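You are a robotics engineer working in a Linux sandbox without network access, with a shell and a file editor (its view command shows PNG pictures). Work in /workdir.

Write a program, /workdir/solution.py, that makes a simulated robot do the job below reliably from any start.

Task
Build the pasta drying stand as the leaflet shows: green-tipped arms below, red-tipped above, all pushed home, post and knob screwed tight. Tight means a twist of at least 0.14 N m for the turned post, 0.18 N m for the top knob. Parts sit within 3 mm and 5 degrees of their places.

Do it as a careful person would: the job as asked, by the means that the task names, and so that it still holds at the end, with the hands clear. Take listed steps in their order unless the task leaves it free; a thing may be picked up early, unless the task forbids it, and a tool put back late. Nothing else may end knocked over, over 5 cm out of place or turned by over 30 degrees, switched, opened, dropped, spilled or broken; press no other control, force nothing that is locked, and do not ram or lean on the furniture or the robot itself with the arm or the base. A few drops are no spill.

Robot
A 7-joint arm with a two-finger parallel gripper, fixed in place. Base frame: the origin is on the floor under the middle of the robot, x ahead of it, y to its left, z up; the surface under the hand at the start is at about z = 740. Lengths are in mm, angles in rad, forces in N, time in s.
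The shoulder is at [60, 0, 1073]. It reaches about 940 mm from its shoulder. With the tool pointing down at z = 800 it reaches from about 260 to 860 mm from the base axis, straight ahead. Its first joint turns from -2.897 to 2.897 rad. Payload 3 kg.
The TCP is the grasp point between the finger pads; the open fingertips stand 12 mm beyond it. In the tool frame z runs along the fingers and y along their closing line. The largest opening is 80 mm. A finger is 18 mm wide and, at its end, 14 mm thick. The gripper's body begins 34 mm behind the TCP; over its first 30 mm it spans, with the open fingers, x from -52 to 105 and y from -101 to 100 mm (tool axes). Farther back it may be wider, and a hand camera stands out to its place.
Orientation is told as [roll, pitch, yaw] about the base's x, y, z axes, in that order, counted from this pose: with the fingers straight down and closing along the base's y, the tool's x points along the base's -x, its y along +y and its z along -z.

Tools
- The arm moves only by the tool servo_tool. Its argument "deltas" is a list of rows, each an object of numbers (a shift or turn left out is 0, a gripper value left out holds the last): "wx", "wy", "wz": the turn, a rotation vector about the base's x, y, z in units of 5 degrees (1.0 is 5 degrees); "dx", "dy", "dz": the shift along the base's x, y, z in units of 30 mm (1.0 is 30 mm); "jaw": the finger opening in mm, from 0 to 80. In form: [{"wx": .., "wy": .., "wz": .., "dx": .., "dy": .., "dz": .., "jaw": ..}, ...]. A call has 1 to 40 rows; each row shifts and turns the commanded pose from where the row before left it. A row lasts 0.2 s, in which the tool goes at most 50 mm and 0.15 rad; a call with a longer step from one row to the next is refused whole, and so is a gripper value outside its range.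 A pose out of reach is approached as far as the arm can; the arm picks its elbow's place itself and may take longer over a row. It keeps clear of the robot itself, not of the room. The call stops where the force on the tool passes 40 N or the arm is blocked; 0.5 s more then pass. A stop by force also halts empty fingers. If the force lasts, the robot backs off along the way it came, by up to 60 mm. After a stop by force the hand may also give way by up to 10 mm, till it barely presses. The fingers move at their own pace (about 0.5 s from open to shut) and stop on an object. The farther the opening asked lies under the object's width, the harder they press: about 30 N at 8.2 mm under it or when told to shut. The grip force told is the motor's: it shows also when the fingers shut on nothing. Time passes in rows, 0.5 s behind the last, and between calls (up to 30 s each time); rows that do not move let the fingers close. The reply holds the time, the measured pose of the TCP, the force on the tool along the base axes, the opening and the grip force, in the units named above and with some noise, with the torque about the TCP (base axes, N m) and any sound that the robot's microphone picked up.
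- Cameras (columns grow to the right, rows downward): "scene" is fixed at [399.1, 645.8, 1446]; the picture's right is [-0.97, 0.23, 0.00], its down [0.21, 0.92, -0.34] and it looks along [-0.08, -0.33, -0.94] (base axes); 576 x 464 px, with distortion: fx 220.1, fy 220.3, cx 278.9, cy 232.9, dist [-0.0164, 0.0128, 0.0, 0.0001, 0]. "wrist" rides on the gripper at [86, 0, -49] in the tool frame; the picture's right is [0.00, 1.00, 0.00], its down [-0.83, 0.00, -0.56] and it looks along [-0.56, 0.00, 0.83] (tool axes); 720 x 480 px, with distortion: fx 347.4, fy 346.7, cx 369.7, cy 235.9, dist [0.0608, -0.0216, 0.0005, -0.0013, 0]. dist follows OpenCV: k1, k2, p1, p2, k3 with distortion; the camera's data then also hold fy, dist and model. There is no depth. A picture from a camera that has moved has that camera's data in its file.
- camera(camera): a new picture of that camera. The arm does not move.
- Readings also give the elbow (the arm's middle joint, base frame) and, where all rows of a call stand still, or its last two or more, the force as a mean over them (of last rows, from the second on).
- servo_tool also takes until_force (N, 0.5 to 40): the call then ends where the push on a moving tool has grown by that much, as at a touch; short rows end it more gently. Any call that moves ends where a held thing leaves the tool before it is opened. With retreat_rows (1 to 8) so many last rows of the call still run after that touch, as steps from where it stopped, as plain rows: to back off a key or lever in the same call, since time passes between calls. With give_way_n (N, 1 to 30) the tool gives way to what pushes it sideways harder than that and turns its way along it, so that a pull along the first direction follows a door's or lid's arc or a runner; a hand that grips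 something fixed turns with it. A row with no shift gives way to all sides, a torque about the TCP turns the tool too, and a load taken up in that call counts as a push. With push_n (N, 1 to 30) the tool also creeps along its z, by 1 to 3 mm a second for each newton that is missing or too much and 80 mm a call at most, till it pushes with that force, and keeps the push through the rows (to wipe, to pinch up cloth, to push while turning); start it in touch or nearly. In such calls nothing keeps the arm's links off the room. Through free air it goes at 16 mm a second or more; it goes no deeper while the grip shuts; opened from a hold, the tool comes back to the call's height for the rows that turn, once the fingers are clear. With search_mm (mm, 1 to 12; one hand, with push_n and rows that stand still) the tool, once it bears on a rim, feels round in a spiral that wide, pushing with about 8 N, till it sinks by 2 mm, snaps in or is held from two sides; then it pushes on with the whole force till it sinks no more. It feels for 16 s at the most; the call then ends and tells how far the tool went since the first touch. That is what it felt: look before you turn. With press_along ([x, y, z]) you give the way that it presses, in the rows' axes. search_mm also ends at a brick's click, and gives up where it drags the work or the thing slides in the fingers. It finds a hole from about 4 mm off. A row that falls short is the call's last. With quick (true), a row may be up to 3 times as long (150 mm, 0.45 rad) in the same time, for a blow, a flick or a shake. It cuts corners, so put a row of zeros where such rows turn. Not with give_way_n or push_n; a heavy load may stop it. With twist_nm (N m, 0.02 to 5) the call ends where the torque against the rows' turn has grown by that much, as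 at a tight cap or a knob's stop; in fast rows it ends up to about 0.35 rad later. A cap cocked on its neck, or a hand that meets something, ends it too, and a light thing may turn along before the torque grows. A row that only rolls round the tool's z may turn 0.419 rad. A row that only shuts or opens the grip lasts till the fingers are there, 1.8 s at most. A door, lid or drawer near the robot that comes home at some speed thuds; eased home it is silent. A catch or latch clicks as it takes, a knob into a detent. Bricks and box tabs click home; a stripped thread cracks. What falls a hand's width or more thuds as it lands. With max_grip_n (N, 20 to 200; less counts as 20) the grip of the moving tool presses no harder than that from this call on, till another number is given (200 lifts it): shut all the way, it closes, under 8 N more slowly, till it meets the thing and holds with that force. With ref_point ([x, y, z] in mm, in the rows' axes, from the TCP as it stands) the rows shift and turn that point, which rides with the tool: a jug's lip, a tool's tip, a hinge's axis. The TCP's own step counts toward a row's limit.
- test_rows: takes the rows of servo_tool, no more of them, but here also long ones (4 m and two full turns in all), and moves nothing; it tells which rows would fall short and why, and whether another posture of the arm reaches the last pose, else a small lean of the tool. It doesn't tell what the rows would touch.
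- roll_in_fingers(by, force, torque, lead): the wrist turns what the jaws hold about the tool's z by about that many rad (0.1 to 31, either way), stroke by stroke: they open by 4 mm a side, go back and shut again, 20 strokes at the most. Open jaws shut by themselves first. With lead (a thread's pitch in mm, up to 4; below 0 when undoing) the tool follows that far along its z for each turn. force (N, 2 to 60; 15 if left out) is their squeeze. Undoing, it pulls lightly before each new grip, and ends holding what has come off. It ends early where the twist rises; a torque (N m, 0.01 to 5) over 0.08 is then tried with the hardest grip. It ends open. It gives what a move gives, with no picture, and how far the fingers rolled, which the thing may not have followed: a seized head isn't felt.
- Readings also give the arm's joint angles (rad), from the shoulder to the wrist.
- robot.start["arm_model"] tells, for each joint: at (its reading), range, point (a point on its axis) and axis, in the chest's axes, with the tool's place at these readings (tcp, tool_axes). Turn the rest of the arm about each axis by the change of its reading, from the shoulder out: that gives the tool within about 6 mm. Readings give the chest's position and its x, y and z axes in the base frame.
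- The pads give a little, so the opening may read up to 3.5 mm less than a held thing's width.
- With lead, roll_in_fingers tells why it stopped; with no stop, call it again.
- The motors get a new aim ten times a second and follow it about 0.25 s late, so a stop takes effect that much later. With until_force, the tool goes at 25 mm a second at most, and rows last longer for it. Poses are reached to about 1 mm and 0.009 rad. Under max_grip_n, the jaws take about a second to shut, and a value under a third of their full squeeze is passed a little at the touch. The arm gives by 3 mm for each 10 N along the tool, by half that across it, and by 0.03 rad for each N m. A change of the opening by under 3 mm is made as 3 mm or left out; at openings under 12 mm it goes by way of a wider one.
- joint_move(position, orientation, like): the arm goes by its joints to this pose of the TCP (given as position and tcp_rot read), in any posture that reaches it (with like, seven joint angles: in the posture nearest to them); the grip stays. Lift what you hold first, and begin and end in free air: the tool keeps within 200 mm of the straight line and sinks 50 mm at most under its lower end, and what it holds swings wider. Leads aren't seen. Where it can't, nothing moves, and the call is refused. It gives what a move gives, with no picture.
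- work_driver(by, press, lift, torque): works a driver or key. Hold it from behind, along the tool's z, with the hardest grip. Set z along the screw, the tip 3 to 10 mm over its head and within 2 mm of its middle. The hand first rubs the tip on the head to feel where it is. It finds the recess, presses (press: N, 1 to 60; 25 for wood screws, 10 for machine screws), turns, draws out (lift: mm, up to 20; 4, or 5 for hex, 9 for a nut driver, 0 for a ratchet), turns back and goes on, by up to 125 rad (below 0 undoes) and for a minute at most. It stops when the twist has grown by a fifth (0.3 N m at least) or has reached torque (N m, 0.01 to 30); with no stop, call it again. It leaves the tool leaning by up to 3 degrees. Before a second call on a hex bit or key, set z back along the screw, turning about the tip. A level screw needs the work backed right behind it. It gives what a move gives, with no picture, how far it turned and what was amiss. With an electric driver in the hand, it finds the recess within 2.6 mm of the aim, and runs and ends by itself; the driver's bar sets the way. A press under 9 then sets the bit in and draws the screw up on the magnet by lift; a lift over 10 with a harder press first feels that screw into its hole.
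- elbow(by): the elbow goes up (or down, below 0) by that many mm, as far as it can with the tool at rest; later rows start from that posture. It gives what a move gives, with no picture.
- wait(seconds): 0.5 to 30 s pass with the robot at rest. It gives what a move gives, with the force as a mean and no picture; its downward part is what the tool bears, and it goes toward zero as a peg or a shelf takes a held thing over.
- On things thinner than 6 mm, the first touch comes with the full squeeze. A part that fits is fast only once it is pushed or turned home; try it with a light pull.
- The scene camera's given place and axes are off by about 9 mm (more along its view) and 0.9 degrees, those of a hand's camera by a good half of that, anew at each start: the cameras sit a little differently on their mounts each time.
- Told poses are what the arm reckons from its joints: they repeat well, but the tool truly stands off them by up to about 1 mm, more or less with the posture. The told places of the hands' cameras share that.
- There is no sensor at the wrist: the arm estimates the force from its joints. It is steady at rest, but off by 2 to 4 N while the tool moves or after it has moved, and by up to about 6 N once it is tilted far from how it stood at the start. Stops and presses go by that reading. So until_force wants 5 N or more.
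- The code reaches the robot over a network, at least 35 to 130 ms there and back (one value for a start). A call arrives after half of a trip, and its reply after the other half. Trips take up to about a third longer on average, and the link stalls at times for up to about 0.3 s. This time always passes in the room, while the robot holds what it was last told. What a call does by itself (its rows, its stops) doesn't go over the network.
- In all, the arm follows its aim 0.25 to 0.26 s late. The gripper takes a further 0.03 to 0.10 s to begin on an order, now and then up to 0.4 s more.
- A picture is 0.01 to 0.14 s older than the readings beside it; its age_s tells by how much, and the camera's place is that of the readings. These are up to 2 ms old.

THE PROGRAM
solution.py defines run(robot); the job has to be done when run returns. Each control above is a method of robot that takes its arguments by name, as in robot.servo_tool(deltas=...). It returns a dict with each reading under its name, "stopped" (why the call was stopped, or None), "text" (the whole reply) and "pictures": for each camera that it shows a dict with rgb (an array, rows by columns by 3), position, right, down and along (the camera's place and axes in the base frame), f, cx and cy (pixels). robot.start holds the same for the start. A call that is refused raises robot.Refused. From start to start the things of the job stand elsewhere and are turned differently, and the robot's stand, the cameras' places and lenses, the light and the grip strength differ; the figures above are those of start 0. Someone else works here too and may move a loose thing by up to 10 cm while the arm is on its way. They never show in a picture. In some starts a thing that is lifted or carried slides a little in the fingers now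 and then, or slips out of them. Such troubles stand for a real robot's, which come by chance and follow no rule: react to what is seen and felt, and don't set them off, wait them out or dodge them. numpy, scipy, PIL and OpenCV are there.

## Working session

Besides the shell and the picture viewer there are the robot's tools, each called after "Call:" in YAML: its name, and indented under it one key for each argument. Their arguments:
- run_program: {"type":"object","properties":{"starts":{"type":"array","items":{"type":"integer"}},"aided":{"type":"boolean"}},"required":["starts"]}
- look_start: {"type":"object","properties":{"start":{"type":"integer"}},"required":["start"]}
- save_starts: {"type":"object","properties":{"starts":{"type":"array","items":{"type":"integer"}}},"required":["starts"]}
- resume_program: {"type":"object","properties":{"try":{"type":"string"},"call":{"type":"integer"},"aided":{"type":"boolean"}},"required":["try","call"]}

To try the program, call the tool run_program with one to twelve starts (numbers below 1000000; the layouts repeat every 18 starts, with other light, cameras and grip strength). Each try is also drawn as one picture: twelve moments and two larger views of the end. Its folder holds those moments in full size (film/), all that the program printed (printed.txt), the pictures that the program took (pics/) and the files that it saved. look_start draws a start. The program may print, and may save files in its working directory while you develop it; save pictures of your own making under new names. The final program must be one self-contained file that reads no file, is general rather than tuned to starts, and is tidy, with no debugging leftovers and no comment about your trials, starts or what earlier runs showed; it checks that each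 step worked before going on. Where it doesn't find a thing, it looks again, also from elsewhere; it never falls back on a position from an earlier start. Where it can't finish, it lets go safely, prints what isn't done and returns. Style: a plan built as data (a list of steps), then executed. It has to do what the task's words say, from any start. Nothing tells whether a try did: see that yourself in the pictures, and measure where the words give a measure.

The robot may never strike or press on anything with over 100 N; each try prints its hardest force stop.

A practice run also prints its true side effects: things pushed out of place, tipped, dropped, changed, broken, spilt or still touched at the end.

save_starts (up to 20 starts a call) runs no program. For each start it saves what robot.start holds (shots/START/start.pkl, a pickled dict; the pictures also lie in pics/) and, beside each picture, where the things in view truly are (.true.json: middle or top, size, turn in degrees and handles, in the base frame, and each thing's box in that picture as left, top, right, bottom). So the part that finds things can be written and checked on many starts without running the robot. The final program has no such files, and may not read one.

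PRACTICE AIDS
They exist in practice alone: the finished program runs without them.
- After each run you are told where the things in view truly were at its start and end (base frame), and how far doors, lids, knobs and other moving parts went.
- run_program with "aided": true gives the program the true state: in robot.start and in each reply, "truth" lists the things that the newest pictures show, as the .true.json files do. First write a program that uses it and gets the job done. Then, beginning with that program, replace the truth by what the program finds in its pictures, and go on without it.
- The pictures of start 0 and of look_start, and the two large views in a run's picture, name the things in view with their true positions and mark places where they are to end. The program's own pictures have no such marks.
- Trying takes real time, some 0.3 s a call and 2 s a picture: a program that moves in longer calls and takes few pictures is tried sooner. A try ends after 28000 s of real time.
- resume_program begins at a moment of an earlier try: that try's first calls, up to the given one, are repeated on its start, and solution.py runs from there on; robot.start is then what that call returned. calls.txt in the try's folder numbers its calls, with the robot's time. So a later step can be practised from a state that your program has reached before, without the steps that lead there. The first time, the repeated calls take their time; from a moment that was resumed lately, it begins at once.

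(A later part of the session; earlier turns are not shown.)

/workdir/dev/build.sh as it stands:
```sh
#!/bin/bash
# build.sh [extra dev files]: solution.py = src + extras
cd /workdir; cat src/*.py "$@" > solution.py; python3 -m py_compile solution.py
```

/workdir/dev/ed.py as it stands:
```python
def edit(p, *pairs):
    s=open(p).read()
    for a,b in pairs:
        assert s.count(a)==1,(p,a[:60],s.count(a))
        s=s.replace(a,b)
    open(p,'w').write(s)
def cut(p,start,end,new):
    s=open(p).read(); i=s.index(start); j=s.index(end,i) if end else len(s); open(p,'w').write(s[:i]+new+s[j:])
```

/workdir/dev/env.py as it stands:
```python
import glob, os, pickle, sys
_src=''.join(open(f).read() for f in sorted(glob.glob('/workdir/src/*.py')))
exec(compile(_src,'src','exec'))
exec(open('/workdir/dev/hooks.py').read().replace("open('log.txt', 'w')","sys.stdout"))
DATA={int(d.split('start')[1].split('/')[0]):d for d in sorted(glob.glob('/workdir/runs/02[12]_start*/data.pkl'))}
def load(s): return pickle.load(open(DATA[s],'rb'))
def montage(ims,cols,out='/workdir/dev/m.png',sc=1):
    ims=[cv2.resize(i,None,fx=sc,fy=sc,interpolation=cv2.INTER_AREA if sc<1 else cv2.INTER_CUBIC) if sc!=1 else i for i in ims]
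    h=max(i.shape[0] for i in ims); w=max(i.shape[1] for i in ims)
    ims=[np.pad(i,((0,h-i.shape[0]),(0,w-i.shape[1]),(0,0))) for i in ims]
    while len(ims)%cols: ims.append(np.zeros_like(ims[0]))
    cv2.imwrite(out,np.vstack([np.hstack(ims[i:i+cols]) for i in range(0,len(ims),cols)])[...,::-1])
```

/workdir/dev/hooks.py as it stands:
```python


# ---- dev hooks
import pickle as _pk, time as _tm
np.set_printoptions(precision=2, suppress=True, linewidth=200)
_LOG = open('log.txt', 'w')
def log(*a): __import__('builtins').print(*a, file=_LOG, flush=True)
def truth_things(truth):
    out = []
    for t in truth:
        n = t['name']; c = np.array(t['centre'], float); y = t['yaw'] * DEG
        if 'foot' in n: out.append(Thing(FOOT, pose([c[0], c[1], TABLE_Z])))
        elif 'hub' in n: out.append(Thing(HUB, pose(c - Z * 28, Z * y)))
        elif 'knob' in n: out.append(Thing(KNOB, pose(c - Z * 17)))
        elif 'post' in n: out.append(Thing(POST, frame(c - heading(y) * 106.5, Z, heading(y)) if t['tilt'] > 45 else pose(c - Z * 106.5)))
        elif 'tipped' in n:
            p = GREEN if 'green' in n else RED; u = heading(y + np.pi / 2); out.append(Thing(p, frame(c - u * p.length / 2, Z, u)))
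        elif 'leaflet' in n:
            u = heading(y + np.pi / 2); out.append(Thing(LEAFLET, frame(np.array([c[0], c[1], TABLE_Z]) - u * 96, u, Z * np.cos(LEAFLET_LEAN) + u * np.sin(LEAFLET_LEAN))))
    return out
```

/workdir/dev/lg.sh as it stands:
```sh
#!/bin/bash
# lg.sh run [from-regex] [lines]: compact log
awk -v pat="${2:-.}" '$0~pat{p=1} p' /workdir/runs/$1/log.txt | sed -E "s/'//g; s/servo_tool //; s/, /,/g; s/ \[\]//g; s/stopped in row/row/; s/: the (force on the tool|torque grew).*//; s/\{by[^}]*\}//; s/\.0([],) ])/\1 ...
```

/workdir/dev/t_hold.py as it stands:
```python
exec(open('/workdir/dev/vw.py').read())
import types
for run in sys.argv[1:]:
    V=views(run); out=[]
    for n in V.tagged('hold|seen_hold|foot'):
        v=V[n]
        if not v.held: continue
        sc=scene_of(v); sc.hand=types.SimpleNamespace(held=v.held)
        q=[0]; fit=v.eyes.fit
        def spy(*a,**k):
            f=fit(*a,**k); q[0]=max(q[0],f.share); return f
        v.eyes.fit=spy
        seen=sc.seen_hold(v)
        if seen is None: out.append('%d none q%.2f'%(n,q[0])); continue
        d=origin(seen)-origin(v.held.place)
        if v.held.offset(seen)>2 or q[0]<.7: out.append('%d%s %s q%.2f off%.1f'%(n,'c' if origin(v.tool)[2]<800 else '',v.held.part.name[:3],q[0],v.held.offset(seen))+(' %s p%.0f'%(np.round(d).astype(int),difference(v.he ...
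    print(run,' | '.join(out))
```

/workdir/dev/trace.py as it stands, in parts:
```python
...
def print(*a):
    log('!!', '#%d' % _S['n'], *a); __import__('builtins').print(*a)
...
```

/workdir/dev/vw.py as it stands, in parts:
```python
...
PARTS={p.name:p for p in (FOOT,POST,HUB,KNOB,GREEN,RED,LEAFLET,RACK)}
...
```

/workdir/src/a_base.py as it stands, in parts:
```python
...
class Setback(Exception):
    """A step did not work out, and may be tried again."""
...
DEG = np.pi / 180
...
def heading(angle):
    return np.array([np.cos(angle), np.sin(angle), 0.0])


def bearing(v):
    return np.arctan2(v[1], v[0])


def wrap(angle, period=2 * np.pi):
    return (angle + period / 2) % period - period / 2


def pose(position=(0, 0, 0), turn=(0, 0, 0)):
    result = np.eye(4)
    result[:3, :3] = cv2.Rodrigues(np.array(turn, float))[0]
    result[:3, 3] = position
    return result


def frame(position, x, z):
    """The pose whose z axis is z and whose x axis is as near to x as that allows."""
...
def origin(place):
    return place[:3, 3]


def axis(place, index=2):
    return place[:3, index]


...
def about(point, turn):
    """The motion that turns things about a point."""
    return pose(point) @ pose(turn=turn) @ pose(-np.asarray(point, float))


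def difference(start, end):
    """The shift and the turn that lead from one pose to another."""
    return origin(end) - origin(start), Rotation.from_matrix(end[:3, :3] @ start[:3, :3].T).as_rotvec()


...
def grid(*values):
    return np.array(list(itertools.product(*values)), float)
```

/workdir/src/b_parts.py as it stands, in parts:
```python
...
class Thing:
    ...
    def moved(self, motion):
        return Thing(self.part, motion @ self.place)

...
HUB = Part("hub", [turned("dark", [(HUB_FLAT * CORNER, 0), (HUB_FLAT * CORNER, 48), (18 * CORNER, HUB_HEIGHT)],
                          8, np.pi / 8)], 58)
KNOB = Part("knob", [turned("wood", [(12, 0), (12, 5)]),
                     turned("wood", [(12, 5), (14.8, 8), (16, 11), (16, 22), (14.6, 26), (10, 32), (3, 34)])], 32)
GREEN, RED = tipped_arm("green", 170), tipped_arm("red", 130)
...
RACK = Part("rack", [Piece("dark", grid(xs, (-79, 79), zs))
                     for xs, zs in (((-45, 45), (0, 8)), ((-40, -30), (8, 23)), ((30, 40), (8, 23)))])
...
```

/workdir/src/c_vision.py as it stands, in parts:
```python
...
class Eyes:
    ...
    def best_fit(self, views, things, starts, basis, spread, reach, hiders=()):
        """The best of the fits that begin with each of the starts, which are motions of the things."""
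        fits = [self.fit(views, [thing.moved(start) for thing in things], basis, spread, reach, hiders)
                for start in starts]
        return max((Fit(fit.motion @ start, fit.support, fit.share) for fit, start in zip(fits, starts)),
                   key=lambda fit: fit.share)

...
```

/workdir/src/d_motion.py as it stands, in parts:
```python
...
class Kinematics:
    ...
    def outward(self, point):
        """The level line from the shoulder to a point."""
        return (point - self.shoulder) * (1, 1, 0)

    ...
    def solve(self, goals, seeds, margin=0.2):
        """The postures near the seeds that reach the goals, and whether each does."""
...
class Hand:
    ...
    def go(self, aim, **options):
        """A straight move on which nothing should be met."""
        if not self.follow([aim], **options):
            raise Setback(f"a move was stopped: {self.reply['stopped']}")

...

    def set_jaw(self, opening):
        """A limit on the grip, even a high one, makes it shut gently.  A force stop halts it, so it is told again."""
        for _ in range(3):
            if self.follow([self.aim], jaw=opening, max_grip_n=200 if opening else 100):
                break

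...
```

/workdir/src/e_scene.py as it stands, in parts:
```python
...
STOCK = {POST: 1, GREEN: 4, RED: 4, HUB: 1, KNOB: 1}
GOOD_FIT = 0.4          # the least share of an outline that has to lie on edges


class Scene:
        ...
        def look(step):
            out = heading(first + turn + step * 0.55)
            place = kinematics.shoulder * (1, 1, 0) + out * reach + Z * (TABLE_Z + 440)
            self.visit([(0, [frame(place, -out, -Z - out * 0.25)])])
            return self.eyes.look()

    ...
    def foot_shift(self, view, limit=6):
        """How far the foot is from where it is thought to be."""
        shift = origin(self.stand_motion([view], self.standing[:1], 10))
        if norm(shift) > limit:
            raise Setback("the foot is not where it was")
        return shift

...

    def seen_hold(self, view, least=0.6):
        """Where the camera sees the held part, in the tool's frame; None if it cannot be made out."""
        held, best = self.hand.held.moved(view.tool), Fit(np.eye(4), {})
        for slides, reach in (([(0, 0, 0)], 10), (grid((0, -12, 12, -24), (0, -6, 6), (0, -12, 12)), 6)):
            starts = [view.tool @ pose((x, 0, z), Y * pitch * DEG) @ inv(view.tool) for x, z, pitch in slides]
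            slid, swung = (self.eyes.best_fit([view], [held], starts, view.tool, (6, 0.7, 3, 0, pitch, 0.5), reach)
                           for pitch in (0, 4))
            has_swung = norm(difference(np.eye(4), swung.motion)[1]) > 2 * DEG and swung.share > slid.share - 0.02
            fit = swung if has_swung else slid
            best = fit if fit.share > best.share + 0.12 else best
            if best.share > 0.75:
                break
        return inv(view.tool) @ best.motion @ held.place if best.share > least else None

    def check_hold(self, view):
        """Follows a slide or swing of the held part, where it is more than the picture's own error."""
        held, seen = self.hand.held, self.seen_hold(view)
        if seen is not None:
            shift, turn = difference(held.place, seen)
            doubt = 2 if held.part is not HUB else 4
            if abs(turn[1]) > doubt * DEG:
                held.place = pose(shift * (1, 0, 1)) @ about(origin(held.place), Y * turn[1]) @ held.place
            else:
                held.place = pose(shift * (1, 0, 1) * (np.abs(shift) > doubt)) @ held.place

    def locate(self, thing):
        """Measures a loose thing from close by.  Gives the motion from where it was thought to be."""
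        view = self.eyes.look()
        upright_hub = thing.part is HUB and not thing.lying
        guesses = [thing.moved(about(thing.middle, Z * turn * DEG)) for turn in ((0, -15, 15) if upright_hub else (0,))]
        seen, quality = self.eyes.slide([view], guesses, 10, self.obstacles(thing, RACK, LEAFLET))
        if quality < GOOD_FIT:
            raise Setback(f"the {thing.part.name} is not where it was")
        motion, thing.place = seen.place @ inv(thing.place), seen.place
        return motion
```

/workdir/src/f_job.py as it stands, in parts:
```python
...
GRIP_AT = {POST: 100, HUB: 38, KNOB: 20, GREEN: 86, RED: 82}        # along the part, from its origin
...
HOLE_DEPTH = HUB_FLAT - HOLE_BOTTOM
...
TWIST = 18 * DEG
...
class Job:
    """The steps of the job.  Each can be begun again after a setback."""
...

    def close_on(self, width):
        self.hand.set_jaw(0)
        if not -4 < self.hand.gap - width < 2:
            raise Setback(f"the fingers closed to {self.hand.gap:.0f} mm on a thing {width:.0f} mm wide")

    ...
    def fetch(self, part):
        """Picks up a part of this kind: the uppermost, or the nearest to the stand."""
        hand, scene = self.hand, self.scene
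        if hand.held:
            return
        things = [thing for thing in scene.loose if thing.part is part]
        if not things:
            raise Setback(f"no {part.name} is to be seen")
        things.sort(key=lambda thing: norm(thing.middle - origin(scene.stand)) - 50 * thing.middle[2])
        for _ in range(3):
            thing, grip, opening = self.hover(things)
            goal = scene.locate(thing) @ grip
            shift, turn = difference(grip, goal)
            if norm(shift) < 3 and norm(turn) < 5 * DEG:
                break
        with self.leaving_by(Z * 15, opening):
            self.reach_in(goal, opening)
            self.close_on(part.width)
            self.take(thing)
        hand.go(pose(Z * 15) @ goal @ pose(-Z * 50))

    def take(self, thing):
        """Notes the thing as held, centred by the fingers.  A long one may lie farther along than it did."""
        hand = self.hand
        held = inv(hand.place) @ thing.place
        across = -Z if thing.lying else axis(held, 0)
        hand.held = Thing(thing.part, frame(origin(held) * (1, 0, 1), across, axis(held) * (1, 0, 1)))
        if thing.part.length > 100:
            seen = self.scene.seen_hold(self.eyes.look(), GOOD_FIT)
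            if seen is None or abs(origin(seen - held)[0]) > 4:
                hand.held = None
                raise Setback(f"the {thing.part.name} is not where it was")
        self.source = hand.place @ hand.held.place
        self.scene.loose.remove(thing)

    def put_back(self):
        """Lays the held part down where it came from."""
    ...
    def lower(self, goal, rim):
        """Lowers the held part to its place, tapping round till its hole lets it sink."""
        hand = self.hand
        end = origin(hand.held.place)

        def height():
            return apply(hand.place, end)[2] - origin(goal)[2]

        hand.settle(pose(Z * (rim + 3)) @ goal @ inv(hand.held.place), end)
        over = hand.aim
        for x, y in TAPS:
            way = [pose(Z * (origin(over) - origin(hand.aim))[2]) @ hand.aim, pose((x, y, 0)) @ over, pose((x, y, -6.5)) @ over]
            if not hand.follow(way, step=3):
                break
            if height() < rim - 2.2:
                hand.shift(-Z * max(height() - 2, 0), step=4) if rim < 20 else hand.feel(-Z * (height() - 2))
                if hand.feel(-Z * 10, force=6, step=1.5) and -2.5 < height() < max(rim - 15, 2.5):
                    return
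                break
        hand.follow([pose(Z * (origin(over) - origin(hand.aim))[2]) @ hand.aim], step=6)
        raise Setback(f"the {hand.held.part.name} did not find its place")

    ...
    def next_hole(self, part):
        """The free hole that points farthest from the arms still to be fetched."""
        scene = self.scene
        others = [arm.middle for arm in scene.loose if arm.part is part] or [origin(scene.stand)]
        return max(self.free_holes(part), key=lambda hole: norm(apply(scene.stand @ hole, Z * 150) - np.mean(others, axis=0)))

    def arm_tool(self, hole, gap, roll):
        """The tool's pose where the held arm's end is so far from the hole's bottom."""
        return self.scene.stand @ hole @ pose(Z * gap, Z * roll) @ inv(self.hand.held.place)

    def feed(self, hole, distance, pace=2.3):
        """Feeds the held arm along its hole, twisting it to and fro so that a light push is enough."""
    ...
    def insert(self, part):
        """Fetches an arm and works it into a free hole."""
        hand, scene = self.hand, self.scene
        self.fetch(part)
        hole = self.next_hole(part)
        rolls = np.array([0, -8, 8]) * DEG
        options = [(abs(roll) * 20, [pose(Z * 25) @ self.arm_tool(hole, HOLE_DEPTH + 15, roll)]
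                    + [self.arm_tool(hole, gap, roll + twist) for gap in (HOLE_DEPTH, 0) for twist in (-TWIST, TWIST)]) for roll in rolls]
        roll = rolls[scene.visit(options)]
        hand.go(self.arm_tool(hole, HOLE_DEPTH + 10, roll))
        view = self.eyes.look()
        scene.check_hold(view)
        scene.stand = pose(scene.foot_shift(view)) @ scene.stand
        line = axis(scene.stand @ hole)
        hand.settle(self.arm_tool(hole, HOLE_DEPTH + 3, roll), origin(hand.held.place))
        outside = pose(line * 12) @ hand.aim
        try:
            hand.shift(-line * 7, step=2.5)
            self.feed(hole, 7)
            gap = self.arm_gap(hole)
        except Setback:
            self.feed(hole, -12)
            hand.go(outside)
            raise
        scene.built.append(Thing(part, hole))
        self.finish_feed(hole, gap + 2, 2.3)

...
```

```bash
cd /workdir && cat > dev/x.py <<'E'
exec(open('/workdir/dev/ed.py').read())
cut('src/e_scene.py','    def seen_hold(','    def locate(','''    def seen_hold(self, view, least=0.6):
        """Where the camera sees the held part, in the tool's frame; None if it cannot be made out."""
        held = self.hand.held.moved(view.tool)

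        def fit(slides, reach):
            starts = [view.tool @ pose((x, 0, z), Y * pitch * DEG) @ inv(view.tool) for x, z, pitch in slides]
            slid, swung = (self.eyes.best_fit([view], [held], starts, view.tool, (6, 0.7, 3, 0, pitch, 0.5), reach)
                           for pitch in (0, 4))
            has_swung = norm(difference(np.eye(4), swung.motion)[1]) > 2 * DEG and swung.share > slid.share - 0.02
            return swung if has_swung else slid

        best = fit([(0, 0, 0)], 10)
        if best.share < CLEAR_FIT:
            far = fit(grid((0, -12, 12, -24), (0, -6, 6, 14), (0, -12, 12)), 6)
            if far.share > best.share + 0.12:
                best = far
            elif held.part in (HUB, KNOB):      # against a dark ground their fits drift
                best.motion = np.eye(4)
        return inv(view.tool) @ best.motion @ held.place if best.share > least else None

    def check_hold(self, view):
        """Follows a slide or swing of the held part, where it is more than the picture's own error.

        Gives how far the part has slid between the pads."""
        held, seen = self.hand.held, self.seen_hold(view)
        before = held.place
        if seen is not None:
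            shift, turn = difference(held.place, seen)
            doubt = 2 if held.part is not HUB else 4
            if abs(turn[1]) > doubt * DEG:
                held.place = pose(shift * (1, 0, 1)) @ about(origin(held.place), Y * turn[1]) @ held.place
            else:
                held.place = pose(shift * (1, 0, 1) * (np.abs(shift) > doubt)) @ held.place
        return norm(origin(held.place @ inv(before)))

''')
edit('src/e_scene.py',("""GOOD_FIT = 0.4          # the least share of an outline that has to lie on edges
""","""GOOD_FIT, CLEAR_FIT = 0.4, 0.75     # shares of an outline that lie on edges
"""))
edit('src/f_job.py',("""        view = self.eyes.look()
        scene.check_hold(view)
        scene.stand = pose(scene.foot_shift(view)) @ scene.stand
        line = axis(scene.stand @ hole)
""","""        view = self.eyes.look()
        if scene.check_hold(view) > 6:
            hand.shift(Z * 25)
            self.put_back()
            raise Setback(f"the {part.name} slid in the fingers, and needs a new grip")
        scene.stand = pose(scene.foot_shift(view)) @ scene.stand
        line = axis(scene.stand @ hole)
"""),
("""        except Setback:
            self.feed(hole, -12)
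            hand.go(outside)
            raise
""","""        except Setback:
            if hand.held:
                self.feed(hole, -12)
                hand.go(outside)
            raise
"""),
("""and -2.5 < height() < max(rim - 15, 2.5):""","""and -max(rim / 8, 2.5) < height() < max(rim - 15, 2.5):"""),
("""    def close_on(self, width):
        self.hand.set_jaw(0)
""","""    def close_on(self, width, squeeze=100):
        self.hand.set_jaw(0, squeeze)
"""),
("""        self.close_on(part.width)
        hand.shift(-Z * 3)
""","""        self.close_on(part.width, squeeze=32)       # the fingers then slip before a thread is harmed
        hand.shift(-Z * 3)
"""))
edit('src/d_motion.py',("""    def set_jaw(self, opening):""","""    def set_jaw(self, opening, squeeze=200):"""),("max_grip_n=200 if opening else 100","max_grip_n=squeeze"))
E
python dev/x.py; timeout 550 python dev/t_hold.py 035_start0 035_start2 035_start6 035_start10 2>&1 | tail
```

```text
035_start0 123 hub q0.68 off0.0 | 157 none q0.58 | 395 red q0.91 off17.5 [-10   0  15] p-0
035_start2 132 hub q0.63 off0.0 | 157 hub q0.96 off3.3 [ 0  0 -3] p-0 | 202 hub q0.62 off0.0 | 277 hub q1.00 off2.1 | 309 kno q0.66 off0.0
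035_start6 27c pos q0.75 off23.8 [ -3   0 -14] p-10 | 34 pos q0.92 off7.3 [-2  0  5] p3 | 126 none q0.64 | 153 none q0.50 | 261 gre q0.82 off2.1 | 291 gre q0.75 off2.6 [0 0 3] p-0 | 383 red q0.90 off4.9 [0 0 5] p2 | 427 red q0.81 off2.2 | 478 red q0.80 off8.7 [1 0 9] p4
035_start10 122 none q0.54 | 157 none q0.51
```

```bash
cd /workdir && cat > dev/x.py <<'E'
exec(open('/workdir/dev/ed.py').read())
edit('src/f_job.py',("abs(origin(seen - held)[0]) > 4:","abs(origin(seen - held)[0]) > 8:"))
E
python dev/x.py; dev/build.sh dev/hooks.py dev/trace.py && cp -r src bak/src_036
```

```text
(no output)
```

Call:
run_program:
  starts: [4,8,12,13,14,15,16,17]
  aided: true

```text
start 4: the program ran to its end; ended at 1146 s after 584 calls; force stops 0; side effects: none; picture: runs/036_start4/film.png
truly, at the start (base frame, mm): marble foot middle [241.0, 442.0, 758.0], turned -18.0 degrees; arm hub middle [458.0, 430.0, 768.0], turned -33.0 degrees; long green-tipped arm middle [15.0, 783.0, 764.0], turned -45.0 degrees; long green-tipped arm middle [45.0, 754.0, 764.0], turned -45.0 degrees; long green-tipped arm middle [75.0, 724.0, 764.0], turned -45.0 degrees; long green-tipped arm middle [105.0, 694.0, 764.0], turned -45.0 degrees; short red-tipped arm middle [482.0, 317.0, 764.0], turned -45.0 degrees; short red-tipped arm middle [512.0, 287.0, 764.0], turned -45.0 degrees; short red-tipped arm middle [542.0, 257.0, 764.0], turned -45.0 degrees; short red-tipped arm middle [571.0, 228.0, 764.0], turned -45.0 degrees; turned post middle [173.0, 665.0, 758.0], turned -129.0 degrees; top knob middle [628.0, 351.0, 757.0], turned 162.0 degrees
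truly, at the end (base frame, mm): marble foot middle [220.0, 442.0, 758.0], turned -20.0 degrees; arm hub middle [220.0, 442.0, 935.0], turned 6.0 degrees; long green-tipped arm middle [209.0, 534.0, 921.0], turned 7.0 degrees; long green-tipped arm middle [128.0, 431.0, 921.0], turned 97.0 degrees; long green-tipped arm middle [312.0, 453.0, 920.0], turned -83.0 degrees; long green-tipped arm middle [231.0, 350.0, 919.0], turned -173.0 degrees; short red-tipped arm middle [484.0, 317.0, 764.0], turned -45.0 degrees; short red-tipped arm middle [512.0, 287.0, 764.0], turned -45.0 degrees; short red-tipped arm middle [542.0, 257.0, 764.0], turned -45.0 degrees; short red-tipped arm middle [571.0, 228.0, 764.0], turned -45.0 degrees; turned post middle [220.0, 442.0, 869.0], turned -2.0 degrees; top knob middle [220.0, 442.0, 980.0], turned 178.0 degrees
Setback in 'push red-tipped arm 1 home': the place is out of reach
Setback in 'push red-tipped arm 1 home': the place is out of reach
Setback in 'push red-tipped arm 1 home': the place is out of reach
Setback in 'push red-tipped arm 1 home': the place is out of reach
Setback in 'push red-tipped arm 1 home': the place is out of reach
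Setback in 'push red-tipped arm 1 home': the place is out of reach
Setback in 'push red-tipped arm 1 home': the place is out of reach
Not done: push red-tipped arm 1 home; push red-tipped arm 2 home; push red-tipped arm 3 home; push red-tipped arm 4 home; check that the post and the knob are still tight; check that all the arms are still home

start 8: the program ran to its end; ended at 1172 s after 575 calls; force stops 0; side effects: none; picture: runs/036_start8/film.png
truly, at the start (base frame, mm): marble foot middle [450.0, 328.0, 758.0], turned 142.0 degrees; arm hub middle [591.0, 153.0, 768.0], turned -8.0 degrees; long green-tipped arm middle [565.0, 643.0, 764.0], turned -90.0 degrees; long green-tipped arm middle [565.0, 601.0, 764.0], turned -90.0 degrees; long green-tipped arm middle [565.0, 559.0, 764.0], turned -90.0 degrees; long green-tipped arm middle [565.0, 517.0, 764.0], turned -90.0 degrees; short red-tipped arm middle [565.0, -17.0, 764.0], turned -90.0 degrees; short red-tipped arm middle [565.0, -59.0, 764.0], turned -90.0 degrees; short red-tipped arm middle [565.0, -101.0, 764.0], turned -90.0 degrees; short red-tipped arm middle [565.0, -143.0, 764.0], turned -90.0 degrees; turned post middle [653.0, 463.0, 758.0], turned 179.0 degrees; top knob middle [666.0, 80.0, 757.0], turned -18.0 degrees
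truly, at the end (base frame, mm): marble foot middle [442.0, 338.0, 758.0], turned 126.0 degrees; arm hub middle [442.0, 337.0, 935.0], turned 19.0 degrees; long green-tipped arm middle [413.0, 426.0, 920.0], turned 18.0 degrees; long green-tipped arm middle [531.0, 366.0, 920.0], turned -72.0 degrees; long green-tipped arm middle [354.0, 308.0, 920.0], turned 109.0 degrees; long green-tipped arm middle [470.0, 249.0, 920.0], turned -163.0 degrees; short red-tipped arm middle [474.0, 403.0, 943.0], turned -26.0 degrees; short red-tipped arm middle [377.0, 370.0, 943.0], turned 64.0 degrees; short red-tipped arm middle [507.0, 305.0, 943.0], turned -116.0 degrees; short red-tipped arm middle [409.0, 272.0, 943.0], turned 154.0 degrees; turned post middle [442.0, 338.0, 869.0], turned -37.0 degrees; top knob middle [442.0, 338.0, 980.0], turned -1.0 degrees
Setback in 'slide the hub onto the pin': the hub is not where it was
The stand is built.

start 12: the program ran to its end; ended at 1105 s after 562 calls; force stops 0; side effects: none; picture: runs/036_start12/film.png
truly, at the start (base frame, mm): marble foot middle [275.0, 316.0, 758.0], turned 118.0 degrees; arm hub middle [535.0, 494.0, 768.0], turned 31.0 degrees; long green-tipped arm middle [51.0, 748.0, 764.0], turned -45.0 degrees; long green-tipped arm middle [81.0, 718.0, 764.0], turned -45.0 degrees; long green-tipped arm middle [110.0, 689.0, 764.0], turned -45.0 degrees; long green-tipped arm middle [140.0, 659.0, 764.0], turned -45.0 degrees; short red-tipped arm middle [518.0, 281.0, 764.0], turned -45.0 degrees; short red-tipped arm middle [547.0, 252.0, 764.0], turned -45.0 degrees; short red-tipped arm middle [577.0, 222.0, 764.0], turned -45.0 degrees; short red-tipped arm middle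 [607.0, 192.0, 764.0], turned -45.0 degrees; turned post middle [95.0, 452.0, 758.0], turned 147.0 degrees; top knob middle [467.0, 361.0, 757.0], turned 38.0 degrees
truly, at the end (base frame, mm): marble foot middle [253.0, 414.0, 758.0], turned 118.0 degrees; arm hub middle [253.0, 414.0, 935.0], turned 40.0 degrees; long green-tipped arm middle [53.0, 749.0, 764.0], turned -45.0 degrees; long green-tipped arm middle [182.0, 353.0, 921.0], turned 131.0 degrees; short red-tipped arm middle [518.0, 281.0, 764.0], turned -45.0 degrees; short red-tipped arm middle [547.0, 252.0, 764.0], turned -45.0 degrees; short red-tipped arm middle [577.0, 222.0, 764.0], turned -45.0 degrees; short red-tipped arm middle [607.0, 192.0, 764.0], turned -45.0 degrees; turned post middle [253.0, 414.0, 869.0], turned -11.0 degrees
Setback in 'push green-tipped arm 4 home': the place is out of reach
Setback in 'push green-tipped arm 4 home': the place is out of reach
Setback in 'push green-tipped arm 4 home': the place is out of reach
Setback in 'push green-tipped arm 4 home': the place is out of reach
Setback in 'push green-tipped arm 4 home': the place is out of reach
Setback in 'push green-tipped arm 4 home': the place is out of reach
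Setback in 'push green-tipped arm 4 home': the place is out of reach
Not done: push green-tipped arm 4 home; push red-tipped arm 1 home; push red-tipped arm 2 home; push red-tipped arm 3 home; push red-tipped arm 4 home; check that the post and the knob are still tight; check that all the arms are still home

start 13: the program ran to its end; ended at 1203 s after 603 calls; force stops 0; side effects: none; picture: runs/036_start13/film.png
truly, at the start (base frame, mm): marble foot middle [320.0, 542.0, 758.0], turned -48.0 degrees; arm hub middle [235.0, 315.0, 768.0], turned 150.0 degrees; long green-tipped arm middle [-20.0, 819.0, 764.0], turned -45.0 degrees; long green-tipped arm middle [10.0, 789.0, 764.0], turned -45.0 degrees; long green-tipped arm middle [39.0, 759.0, 764.0], turned -45.0 degrees; long green-tipped arm middle [69.0, 730.0, 764.0], turned -45.0 degrees; short red-tipped arm middle [447.0, 352.0, 764.0], turned -45.0 degrees; short red-tipped arm middle [477.0, 323.0, 764.0], turned -45.0 degrees; short red-tipped arm middle [506.0, 293.0, 764.0], turned -45.0 degrees; short red-tipped arm middle [536.0, 263.0, 764.0], turned -45.0 degrees; turned post middle [140.0, 692.0, 758.0], turned -122.0 degrees; top knob middle [259.0, 677.0, 757.0], turned 106.0 degrees
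truly, at the end (base frame, mm): marble foot middle [245.0, 566.0, 758.0], turned -55.0 degrees; arm hub middle [245.0, 566.0, 935.0], turned 134.0 degrees; long green-tipped arm middle [181.0, 633.0, 921.0], turned 44.0 degrees; long green-tipped arm middle [177.0, 502.0, 920.0], turned 133.0 degrees; long green-tipped arm middle [312.0, 629.0, 921.0], turned -47.0 degrees; long green-tipped arm middle [308.0, 498.0, 920.0], turned -137.0 degrees; short red-tipped arm middle [248.0, 639.0, 943.0], turned -3.0 degrees; short red-tipped arm middle [172.0, 566.0, 943.0], turned 90.0 degrees; short red-tipped arm middle [317.0, 564.0, 943.0], turned -92.0 degrees; short red-tipped arm middle [244.0, 493.0, 943.0], turned 180.0 degrees; turned post middle [245.0, 566.0, 869.0], turned -42.0 degrees; top knob middle [245.0, 566.0, 980.0], turned 80.0 degrees
Setback in 'slide the hub onto the pin': there is no free way for the arm
The stand is built.

start 14: the program ran to its end; ended at 1097 s after 575 calls; force stops 0; side effects: none; picture: runs/036_start14/film.png
truly, at the start (base frame, mm): marble foot middle [270.0, 331.0, 758.0], turned -144.0 degrees; arm hub middle [513.0, 407.0, 768.0], turned 26.0 degrees; long green-tipped arm middle [51.0, 748.0, 764.0], turned -45.0 degrees; long green-tipped arm middle [80.0, 718.0, 764.0], turned -45.0 degrees; long green-tipped arm middle [110.0, 689.0, 764.0], turned -45.0 degrees; long green-tipped arm middle [140.0, 659.0, 764.0], turned -45.0 degrees; short red-tipped arm middle [518.0, 282.0, 764.0], turned -45.0 degrees; short red-tipped arm middle [547.0, 252.0, 764.0], turned -45.0 degrees; short red-tipped arm middle [577.0, 222.0, 764.0], turned -45.0 degrees; short red-tipped arm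 middle [607.0, 192.0, 764.0], turned -45.0 degrees; turned post middle [436.0, 530.0, 758.0], turned -1.0 degrees; top knob middle [282.0, 601.0, 757.0], turned -110.0 degrees
truly, at the end (base frame, mm): marble foot middle [251.0, 409.0, 758.0], turned -146.0 degrees; arm hub middle [251.0, 409.0, 935.0], turned 38.0 degrees; long green-tipped arm middle [51.0, 749.0, 764.0], turned -46.0 degrees; long green-tipped arm middle [326.0, 465.0, 921.0], turned -54.0 degrees; long green-tipped arm middle [176.0, 354.0, 918.0], turned 126.0 degrees; long green-tipped arm middle [307.0, 335.0, 921.0], turned -143.0 degrees; short red-tipped arm middle [518.0, 282.0, 764.0], turned -45.0 degrees; short red-tipped arm middle [547.0, 252.0, 764.0], turned -45.0 degrees; short red-tipped arm middle [577.0, 222.0, 764.0], turned -45.0 degrees; short red-tipped arm middle [607.0, 192.0, 764.0], turned -45.0 degrees; turned post middle [251.0, 409.0, 869.0], turned 69.0 degrees; top knob middle [251.0, 409.0, 980.0], turned 161.0 degrees
Setback in 'push green-tipped arm 4 home': the place is out of reach
Setback in 'push green-tipped arm 4 home': the place is out of reach
Setback in 'push green-tipped arm 4 home': the place is out of reach
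Setback in 'push green-tipped arm 4 home': the place is out of reach
Setback in 'push green-tipped arm 4 home': the place is out of reach
Setback in 'push green-tipped arm 4 home': the place is out of reach
Setback in 'push green-tipped arm 4 home': the place is out of reach
Not done: push green-tipped arm 4 home; push red-tipped arm 1 home; push red-tipped arm 2 home; push red-tipped arm 3 home; push red-tipped arm 4 home; check that the post and the knob are still tight; check that all the arms are still home

start 15: the program ran to its end; ended at 1215 s after 587 calls; force stops 0; side effects: none; picture: runs/036_start15/film.png
truly, at the start (base frame, mm): marble foot middle [350.0, 525.0, 758.0], turned -115.0 degrees; arm hub middle [642.0, 180.0, 768.0], turned 5.0 degrees; long green-tipped arm middle [-20.0, 819.0, 764.0], turned -45.0 degrees; long green-tipped arm middle [10.0, 789.0, 764.0], turned -45.0 degrees; long green-tipped arm middle [39.0, 759.0, 764.0], turned -45.0 degrees; long green-tipped arm middle [69.0, 730.0, 764.0], turned -45.0 degrees; short red-tipped arm middle [447.0, 352.0, 764.0], turned -45.0 degrees; short red-tipped arm middle [477.0, 323.0, 764.0], turned -45.0 degrees; short red-tipped arm middle [506.0, 293.0, 764.0], turned -45.0 degrees; short red-tipped arm middle [536.0, 263.0, 764.0], turned -45.0 degrees; turned post middle [95.0, 545.0, 758.0], turned 56.0 degrees; top knob middle [493.0, 469.0, 757.0], turned 127.0 degrees; leaflet middle [503.0, 723.0, 873.0], turned -40.0 degrees
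truly, at the end (base frame, mm): marble foot middle [249.0, 570.0, 758.0], turned -121.0 degrees; arm hub middle [249.0, 570.0, 935.0], turned 41.0 degrees; long green-tipped arm middle [188.0, 640.0, 919.0], turned 42.0 degrees; long green-tipped arm middle [179.0, 509.0, 918.0], turned 131.0 degrees; long green-tipped arm middle [319.0, 631.0, 921.0], turned -49.0 degrees; long green-tipped arm middle [310.0, 500.0, 921.0], turned -139.0 degrees; short red-tipped arm middle [176.0, 575.0, 943.0], turned 86.0 degrees; short red-tipped arm middle [254.0, 643.0, 943.0], turned -4.0 degrees; short red-tipped arm middle [243.0, 498.0, 943.0], turned 175.0 degrees; short red-tipped arm middle [321.0, 565.0, 943.0], turned -94.0 degrees; turned post middle [249.0, 570.0, 869.0], turned -21.0 degrees; top knob middle [249.0, 570.0, 980.0], turned 96.0 degrees; leaflet middle [503.0, 723.0, 873.0], turned -40.0 degrees
Setback in 'stand the post on the foot's stud': the post is not where it was
The stand is built.

start 16: the program ran to its end; ended at 1166 s after 595 calls; force stops 0; side effects: none; picture: runs/036_start16/film.png
truly, at the start (base frame, mm): marble foot middle [466.0, 109.0, 758.0], turned -151.0 degrees; arm hub middle [626.0, -54.0, 768.0], turned 170.0 degrees; long green-tipped arm middle [565.0, 543.0, 764.0], turned -90.0 degrees; long green-tipped arm middle [565.0, 501.0, 764.0], turned -90.0 degrees; long green-tipped arm middle [565.0, 459.0, 764.0], turned -90.0 degrees; long green-tipped arm middle [565.0, 417.0, 764.0], turned -90.0 degrees; short red-tipped arm middle [565.0, -117.0, 764.0], turned -90.0 degrees; short red-tipped arm middle [565.0, -159.0, 764.0], turned -90.0 degrees; short red-tipped arm middle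 [565.0, -201.0, 764.0], turned -90.0 degrees; short red-tipped arm middle [565.0, -243.0, 764.0], turned -90.0 degrees; turned post middle [629.0, 56.0, 758.0], turned -135.0 degrees; top knob middle [606.0, 324.0, 757.0], turned 43.0 degrees
truly, at the end (base frame, mm): marble foot middle [485.0, 162.0, 758.0], turned -152.0 degrees; arm hub middle [486.0, 162.0, 935.0], turned 178.0 degrees; long green-tipped arm middle [489.0, 255.0, 921.0], turned -3.0 degrees; long green-tipped arm middle [578.0, 158.0, 921.0], turned -93.0 degrees; long green-tipped arm middle [393.0, 164.0, 921.0], turned 89.0 degrees; long green-tipped arm middle [483.0, 70.0, 921.0], turned 178.0 degrees; short red-tipped arm middle [436.0, 215.0, 943.0], turned 43.0 degrees; short red-tipped arm middle [538.0, 212.0, 943.0], turned -47.0 degrees; short red-tipped arm middle [432.0, 113.0, 943.0], turned 132.0 degrees; short red-tipped arm middle [535.0, 109.0, 943.0], turned -137.0 degrees; turned post middle [485.0, 162.0, 869.0], turned 89.0 degrees; top knob middle [485.0, 162.0, 980.0], turned -10.0 degrees
The stand is built.

start 17: the program ran to its end; ended at 1090 s after 557 calls; force stops 0; side effects: none; picture: runs/036_start17/film.png
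truly, at the start (base frame, mm): marble foot middle [288.0, 380.0, 758.0], turned -90.0 degrees; arm hub middle [575.0, 372.0, 768.0], turned -98.0 degrees; long green-tipped arm middle [86.0, 713.0, 764.0], turned -45.0 degrees; long green-tipped arm middle [116.0, 683.0, 764.0], turned -45.0 degrees; long green-tipped arm middle [146.0, 653.0, 764.0], turned -45.0 degrees; long green-tipped arm middle [175.0, 624.0, 764.0], turned -45.0 degrees; short red-tipped arm middle [553.0, 246.0, 764.0], turned -45.0 degrees; short red-tipped arm middle [583.0, 216.0, 764.0], turned -45.0 degrees; short red-tipped arm middle [612.0, 187.0, 764.0], turned -45.0 degrees; short red-tipped arm middle [642.0, 157.0, 764.0], turned -45.0 degrees; turned post middle [-9.0, 748.0, 758.0], turned 76.0 degrees; top knob middle [326.0, 549.0, 757.0], turned -126.0 degrees; leaflet middle [615.0, 645.0, 873.0], turned -53.0 degrees
truly, at the end (base frame, mm): marble foot middle [287.0, 381.0, 758.0], turned -94.0 degrees; arm hub middle [287.0, 381.0, 935.0], turned -94.0 degrees; long green-tipped arm middle [293.0, 473.0, 921.0], turned -4.0 degrees; long green-tipped arm middle [194.0, 388.0, 921.0], turned 86.0 degrees; long green-tipped arm middle [379.0, 374.0, 921.0], turned -94.0 degrees; long green-tipped arm middle [280.0, 289.0, 921.0], turned 176.0 degrees; short red-tipped arm middle [552.0, 246.0, 764.0], turned -45.0 degrees; short red-tipped arm middle [583.0, 216.0, 764.0], turned -45.0 degrees; short red-tipped arm middle [612.0, 187.0, 764.0], turned -45.0 degrees; short red-tipped arm middle [642.0, 157.0, 764.0], turned -45.0 degrees; turned post middle [287.0, 381.0, 869.0], turned 86.0 degrees; top knob middle [287.0, 381.0, 980.0], turned -118.0 degrees
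Setback in 'push red-tipped arm 1 home': the place is out of reach
Setback in 'push red-tipped arm 1 home': the place is out of reach
Setback in 'push red-tipped arm 1 home': the place is out of reach
Setback in 'push red-tipped arm 1 home': the place is out of reach
Setback in 'push red-tipped arm 1 home': the place is out of reach
Setback in 'push red-tipped arm 1 home': the place is out of reach
Setback in 'push red-tipped arm 1 home': the place is out of reach
Not done: push red-tipped arm 1 home; push red-tipped arm 2 home; push red-tipped arm 3 home; push red-tipped arm 4 home; check that the post and the knob are still tight; check that all the arms are still home
```

```bash
cd /workdir; cat > dev/off.py <<'E'
exec(open('/workdir/dev/vw.py').read())
import types
def offline(run,step,start):
    robot=types.SimpleNamespace(start=dict(pickle.load(open(f'/workdir/shots/{start%18}/start.pkl','rb')),stopped=None),Refused=KeyError)
    job=Job(robot); d=pickle.load(open(f'/workdir/runs/{run}/states.pkl','rb'))[step][1]
    s=job.scene; L=lambda ts:[Thing(PARTS[n],p) for n,p in ts]
    s.stand,s.table=d['stand'],d['table']; s.built,s.loose,s.leaflet,s.racks=L(d['built']),L(d['loose']),L(d['leaflet']),{PARTS[n]:Thing(RACK,p) for n,p in d['racks']}
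    return job
E
cat > dev/x.py <<'E'
exec(open('/workdir/dev/off.py').read())
job=offline('036_start4','push red-tipped arm 1 home',4); k=job.hand.kinematics; print(k.low,k.high)
for R in (430,520,620):
  for part,h in ((RED,205),):
    line=''
    for d in range(0,100,5):
        c=k.shoulder*(1,1,0)+heading(1.0)*R+Z*(740+h); u=heading(1.0+d*DEG)
        res=[]
        for margin in (0.2,0.05):
          runs=[frame(c+u*(90+g),u,-Z)@pose(turn=X*t) for g in (21,0) for t in (-TWIST,TWIST)]
          out=bearing(k.outward(origin(runs[0])))
          seeds=np.array([[out-sw,.5,sw,2,0,1,r] for sw in (0,-1.2,1.2) for r in (-2.6,2.6)])
          ok=np.ones(len(seeds),bool); j=seeds
          for g in runs[::-1]:
            j,r=k.solve([g]*len(j),j,margin); ok&=r
          res.append(''.join('x' if o else '.' for o in ok))
        line+=' %d:%s/%s'%(d,*res)
    print(R,line)
E
timeout 300 python dev/x.py
```

```text
[-2.86 -1.73 -2.86  0.1  -2.86 -0.58 -3.65] [2.86 1.73 2.86 3.04 2.86 3.12 2.08]
430  0:x.x.x./x.x.x. 5:x.x.x./x.x.x. 10:x.x.x./x.x.x. 15:x.x.x./x.x.x. 20:x.x.x./x.x.x. 25:x.x.x./x.x.x. 30:x.x.x./xxxxxx 35:x.x.x./xxxxxx 40:x...x./xxxxxx 45:x...x./xx.xxx 50:x...x./xx.xxx 55:x...x./xx.xxx 60:x...x./x...x. 65:x...x./x...x. 70:x...x./xx.xxx 75:x...x./xx.xxx 80:.x.x.x/xx.xxx 85:.x.x.x/xx.xxx 90:.x.x.x/xx.xx. 95:.x.x.x/.x.x.x
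520  0:x.x.x./x.x.x. 5:x.x.x./x.x.x. 10:x.x.x./x.x.x. 15:x.x.x./x.x.x. 20:x.x.x./x.x.x. 25:x.x.x./x.x.x. 30:x.x.x./x.x.x. 35:x.x.x./xxxxxx 40:x.x.x./xxxxxx 45:xxxxxx/xxxxxx 50:xxxxxx/xxxxxx 55:xxxxxx/xxxxxx 60:xxxxxx/xxxxxx 65:xxxxxx/xxxxxx 70:.x.x.x/xxxxxx 75:.x.x.x/xxxxxx 80:.x.x.x/xxxxxx 85:.x.x.x/.x.x.x 90:.x.x.x/.x.x.x 95:.x.x.x/.x.x.x
620  0:x.x.x./x.x.x. 5:x.x.x./x.x.x. 10:x.x.x./x.x.x. 15:x.x.x./x.x.x. 20:x.x.x./x.x.x. 25:x.x.x./x.x.x. 30:x.x.x./x.x.x. 35:x.x.x./x.x.x. 40:x.x.x./x.x.x. 45:x.x.x./xxxxxx 50:xxxxxx/xxxxxx 55:.x.x.x/xxxxxx 60:.x.x.x/xxxxxx 65:.x.x.x/xxxxxx 70:.x.x.x/.x.x.x 75:.x.x.x/.x.x.x 80:.x.x.x/.x.x.x 85:.x.x.x/.x.x.x 90:.x.x.x/.x.x.x 95:.x.x.x/.x.x.x
```

```bash
cd /workdir && cat > dev/x.py <<'E'
exec(open('/workdir/dev/off.py').read())
for run,step,s,part in (('036_start4','push red-tipped arm 1 home',4,RED),('036_start12','push green-tipped arm 4 home',12,GREEN)):
    job=offline(run,step,s); k=job.hand.kinematics
    job.hand.held=Thing(part,frame((-GRIP_AT[part],0,0),-Z,X))
    hole=job.next_hole(part); st=job.scene.stand
    print('dir',wrap(bearing(axis(st@hole))-bearing(k.outward(origin(st))))/DEG, norm(k.outward(origin(st))))
    run=[pose(Z * 25) @ job.arm_tool(hole, HOLE_DEPTH + 15, 0)]+ [job.arm_tool(hole, gap, twist) for gap in (HOLE_DEPTH, 0) for twist in (-TWIST, TWIST)]
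    j=np.array(k.seeds(run[-1])); print(j)
    for g in run[::-1]:
        j,r=k.solve([g]*len(j),j); print(r,j.round(2).tolist())
E
timeout 300 python dev/x.py; dev/lg.sh 036_start4 '== push red-tipped arm 1' 8
```

```text
dir 71.59631501575014 470.07886982997496
[[ 1.39  0.5   0.    2.    0.    1.    2.06]
 [ 2.59  0.5  -1.2   2.    0.    1.    2.06]
 [ 0.19  0.5   1.2   2.    0.    1.    2.06]]
[ True  True  True] [[1.7, 0.2, -0.36, 2.12, 0.22, 1.13, 1.88], [2.38, 0.4, -1.09, 2.1, 0.5, 1.21, 1.68], [1.7, 0.2, -0.36, 2.12, 0.22, 1.13, 1.88]]
[False False False] [[2.66, 0.23, -1.22, 2.5, 0.28, 0.3, 1.88], [2.66, 0.23, -1.22, 2.5, 0.28, 0.3, 1.88], [2.66, 0.23, -1.22, 2.5, 0.28, 0.3, 1.88]]
[ True  True  True] [[2.42, 0.46, -1.11, 2.06, 0.56, 1.24, 1.67], [2.42, 0.46, -1.11, 2.06, 0.56, 1.24, 1.67], [2.42, 0.46, -1.11, 2.06, 0.56, 1.24, 1.67]]
[False False False] [[2.66, 0.26, -1.18, 2.46, 0.33, 0.33, 1.88], [2.66, 0.26, -1.18, 2.46, 0.33, 0.33, 1.88], [2.66, 0.26, -1.18, 2.46, 0.33, 0.33, 1.88]]
[False False False] [[2.66, 0.25, -1.24, 2.25, 0.33, 0.85, 1.88], [2.66, 0.25, -1.24, 2.25, 0.33, 0.85, 1.88], [2.66, 0.25, -1.24, 2.25, 0.33, 0.85, 1.88]]
dir 65.13781721491014 455.18421562450754
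[[ 1.3   0.5   0.    2.    0.    1.    2.18]
 [ 2.5   0.5  -1.2   2.    0.    1.    2.18]
 [ 0.1   0.5   1.2   2.    0.    1.    2.18]]
[ True  True  True] [[1.89, 0.27, -0.65, 2.16, 0.36, 1.08, 1.88], [2.28, 0.44, -1.08, 2.14, 0.58, 1.16, 1.72], [1.9, 0.27, -0.66, 2.16, 0.37, 1.08, 1.87]]
[False False False] [[2.66, 0.36, -1.25, 2.51, 0.49, 0.31, 1.88], [2.66, 0.36, -1.25, 2.51, 0.49, 0.31, 1.88], [2.66, 0.36, -1.25, 2.51, 0.49, 0.31, 1.88]]
[ True  True  True] [[2.31, 0.5, -1.1, 2.09, 0.64, 1.2, 1.72], [2.31, 0.5, -1.1, 2.09, 0.64, 1.2, 1.72], [2.31, 0.5, -1.1, 2.09, 0.64, 1.2, 1.72]]
[False False False] [[2.66, 0.41, -1.23, 2.46, 0.54, 0.34, 1.88], [2.66, 0.41, -1.23, 2.46, 0.54, 0.34, 1.88], [2.66, 0.41, -1.23, 2.46, 0.54, 0.34, 1.88]]
[ True  True  True] [[2.64, 0.38, -1.3, 2.27, 0.5, 0.83, 1.88], [2.64, 0.38, -1.3, 2.27, 0.5, 0.83, 1.88], [2.64, 0.38, -1.3, 2.27, 0.5, 0.83, 1.88]]
== push red 1 home #381 t 844.0
 hover #383 red-t [-82,0,0] lean [0,0,-1] open 26
 locate #384 red-t {wo:0.95,re:0.94} moved [0.6,0.5,0] err [0.7,-0.2,0] yaw -0 tilt 90.0/90
 hold #391 {wo:0.65,re:0.93} end [-82.2,0,0.4] seen [-81.9,0.4,0.1] pitch 0 err [1.1,0.2,-0.2] yaw 0 tilt 89.8/90 gap 11.2 22.8
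!! #393 Setback in push red 1 home:the place is out of reach
 sweep [(59,0.64),(90,0.33),(27,0.41)]
 stand 3 {wo:0.85,gr:0.79} [220.9,442.2] err [0.9,0.2,0] yaw 0.4 tilt 0.0/0
 inspect [4.1,4.6,4.3] foot -20 post-foot 18 knob-post -180 hub 6.0
```

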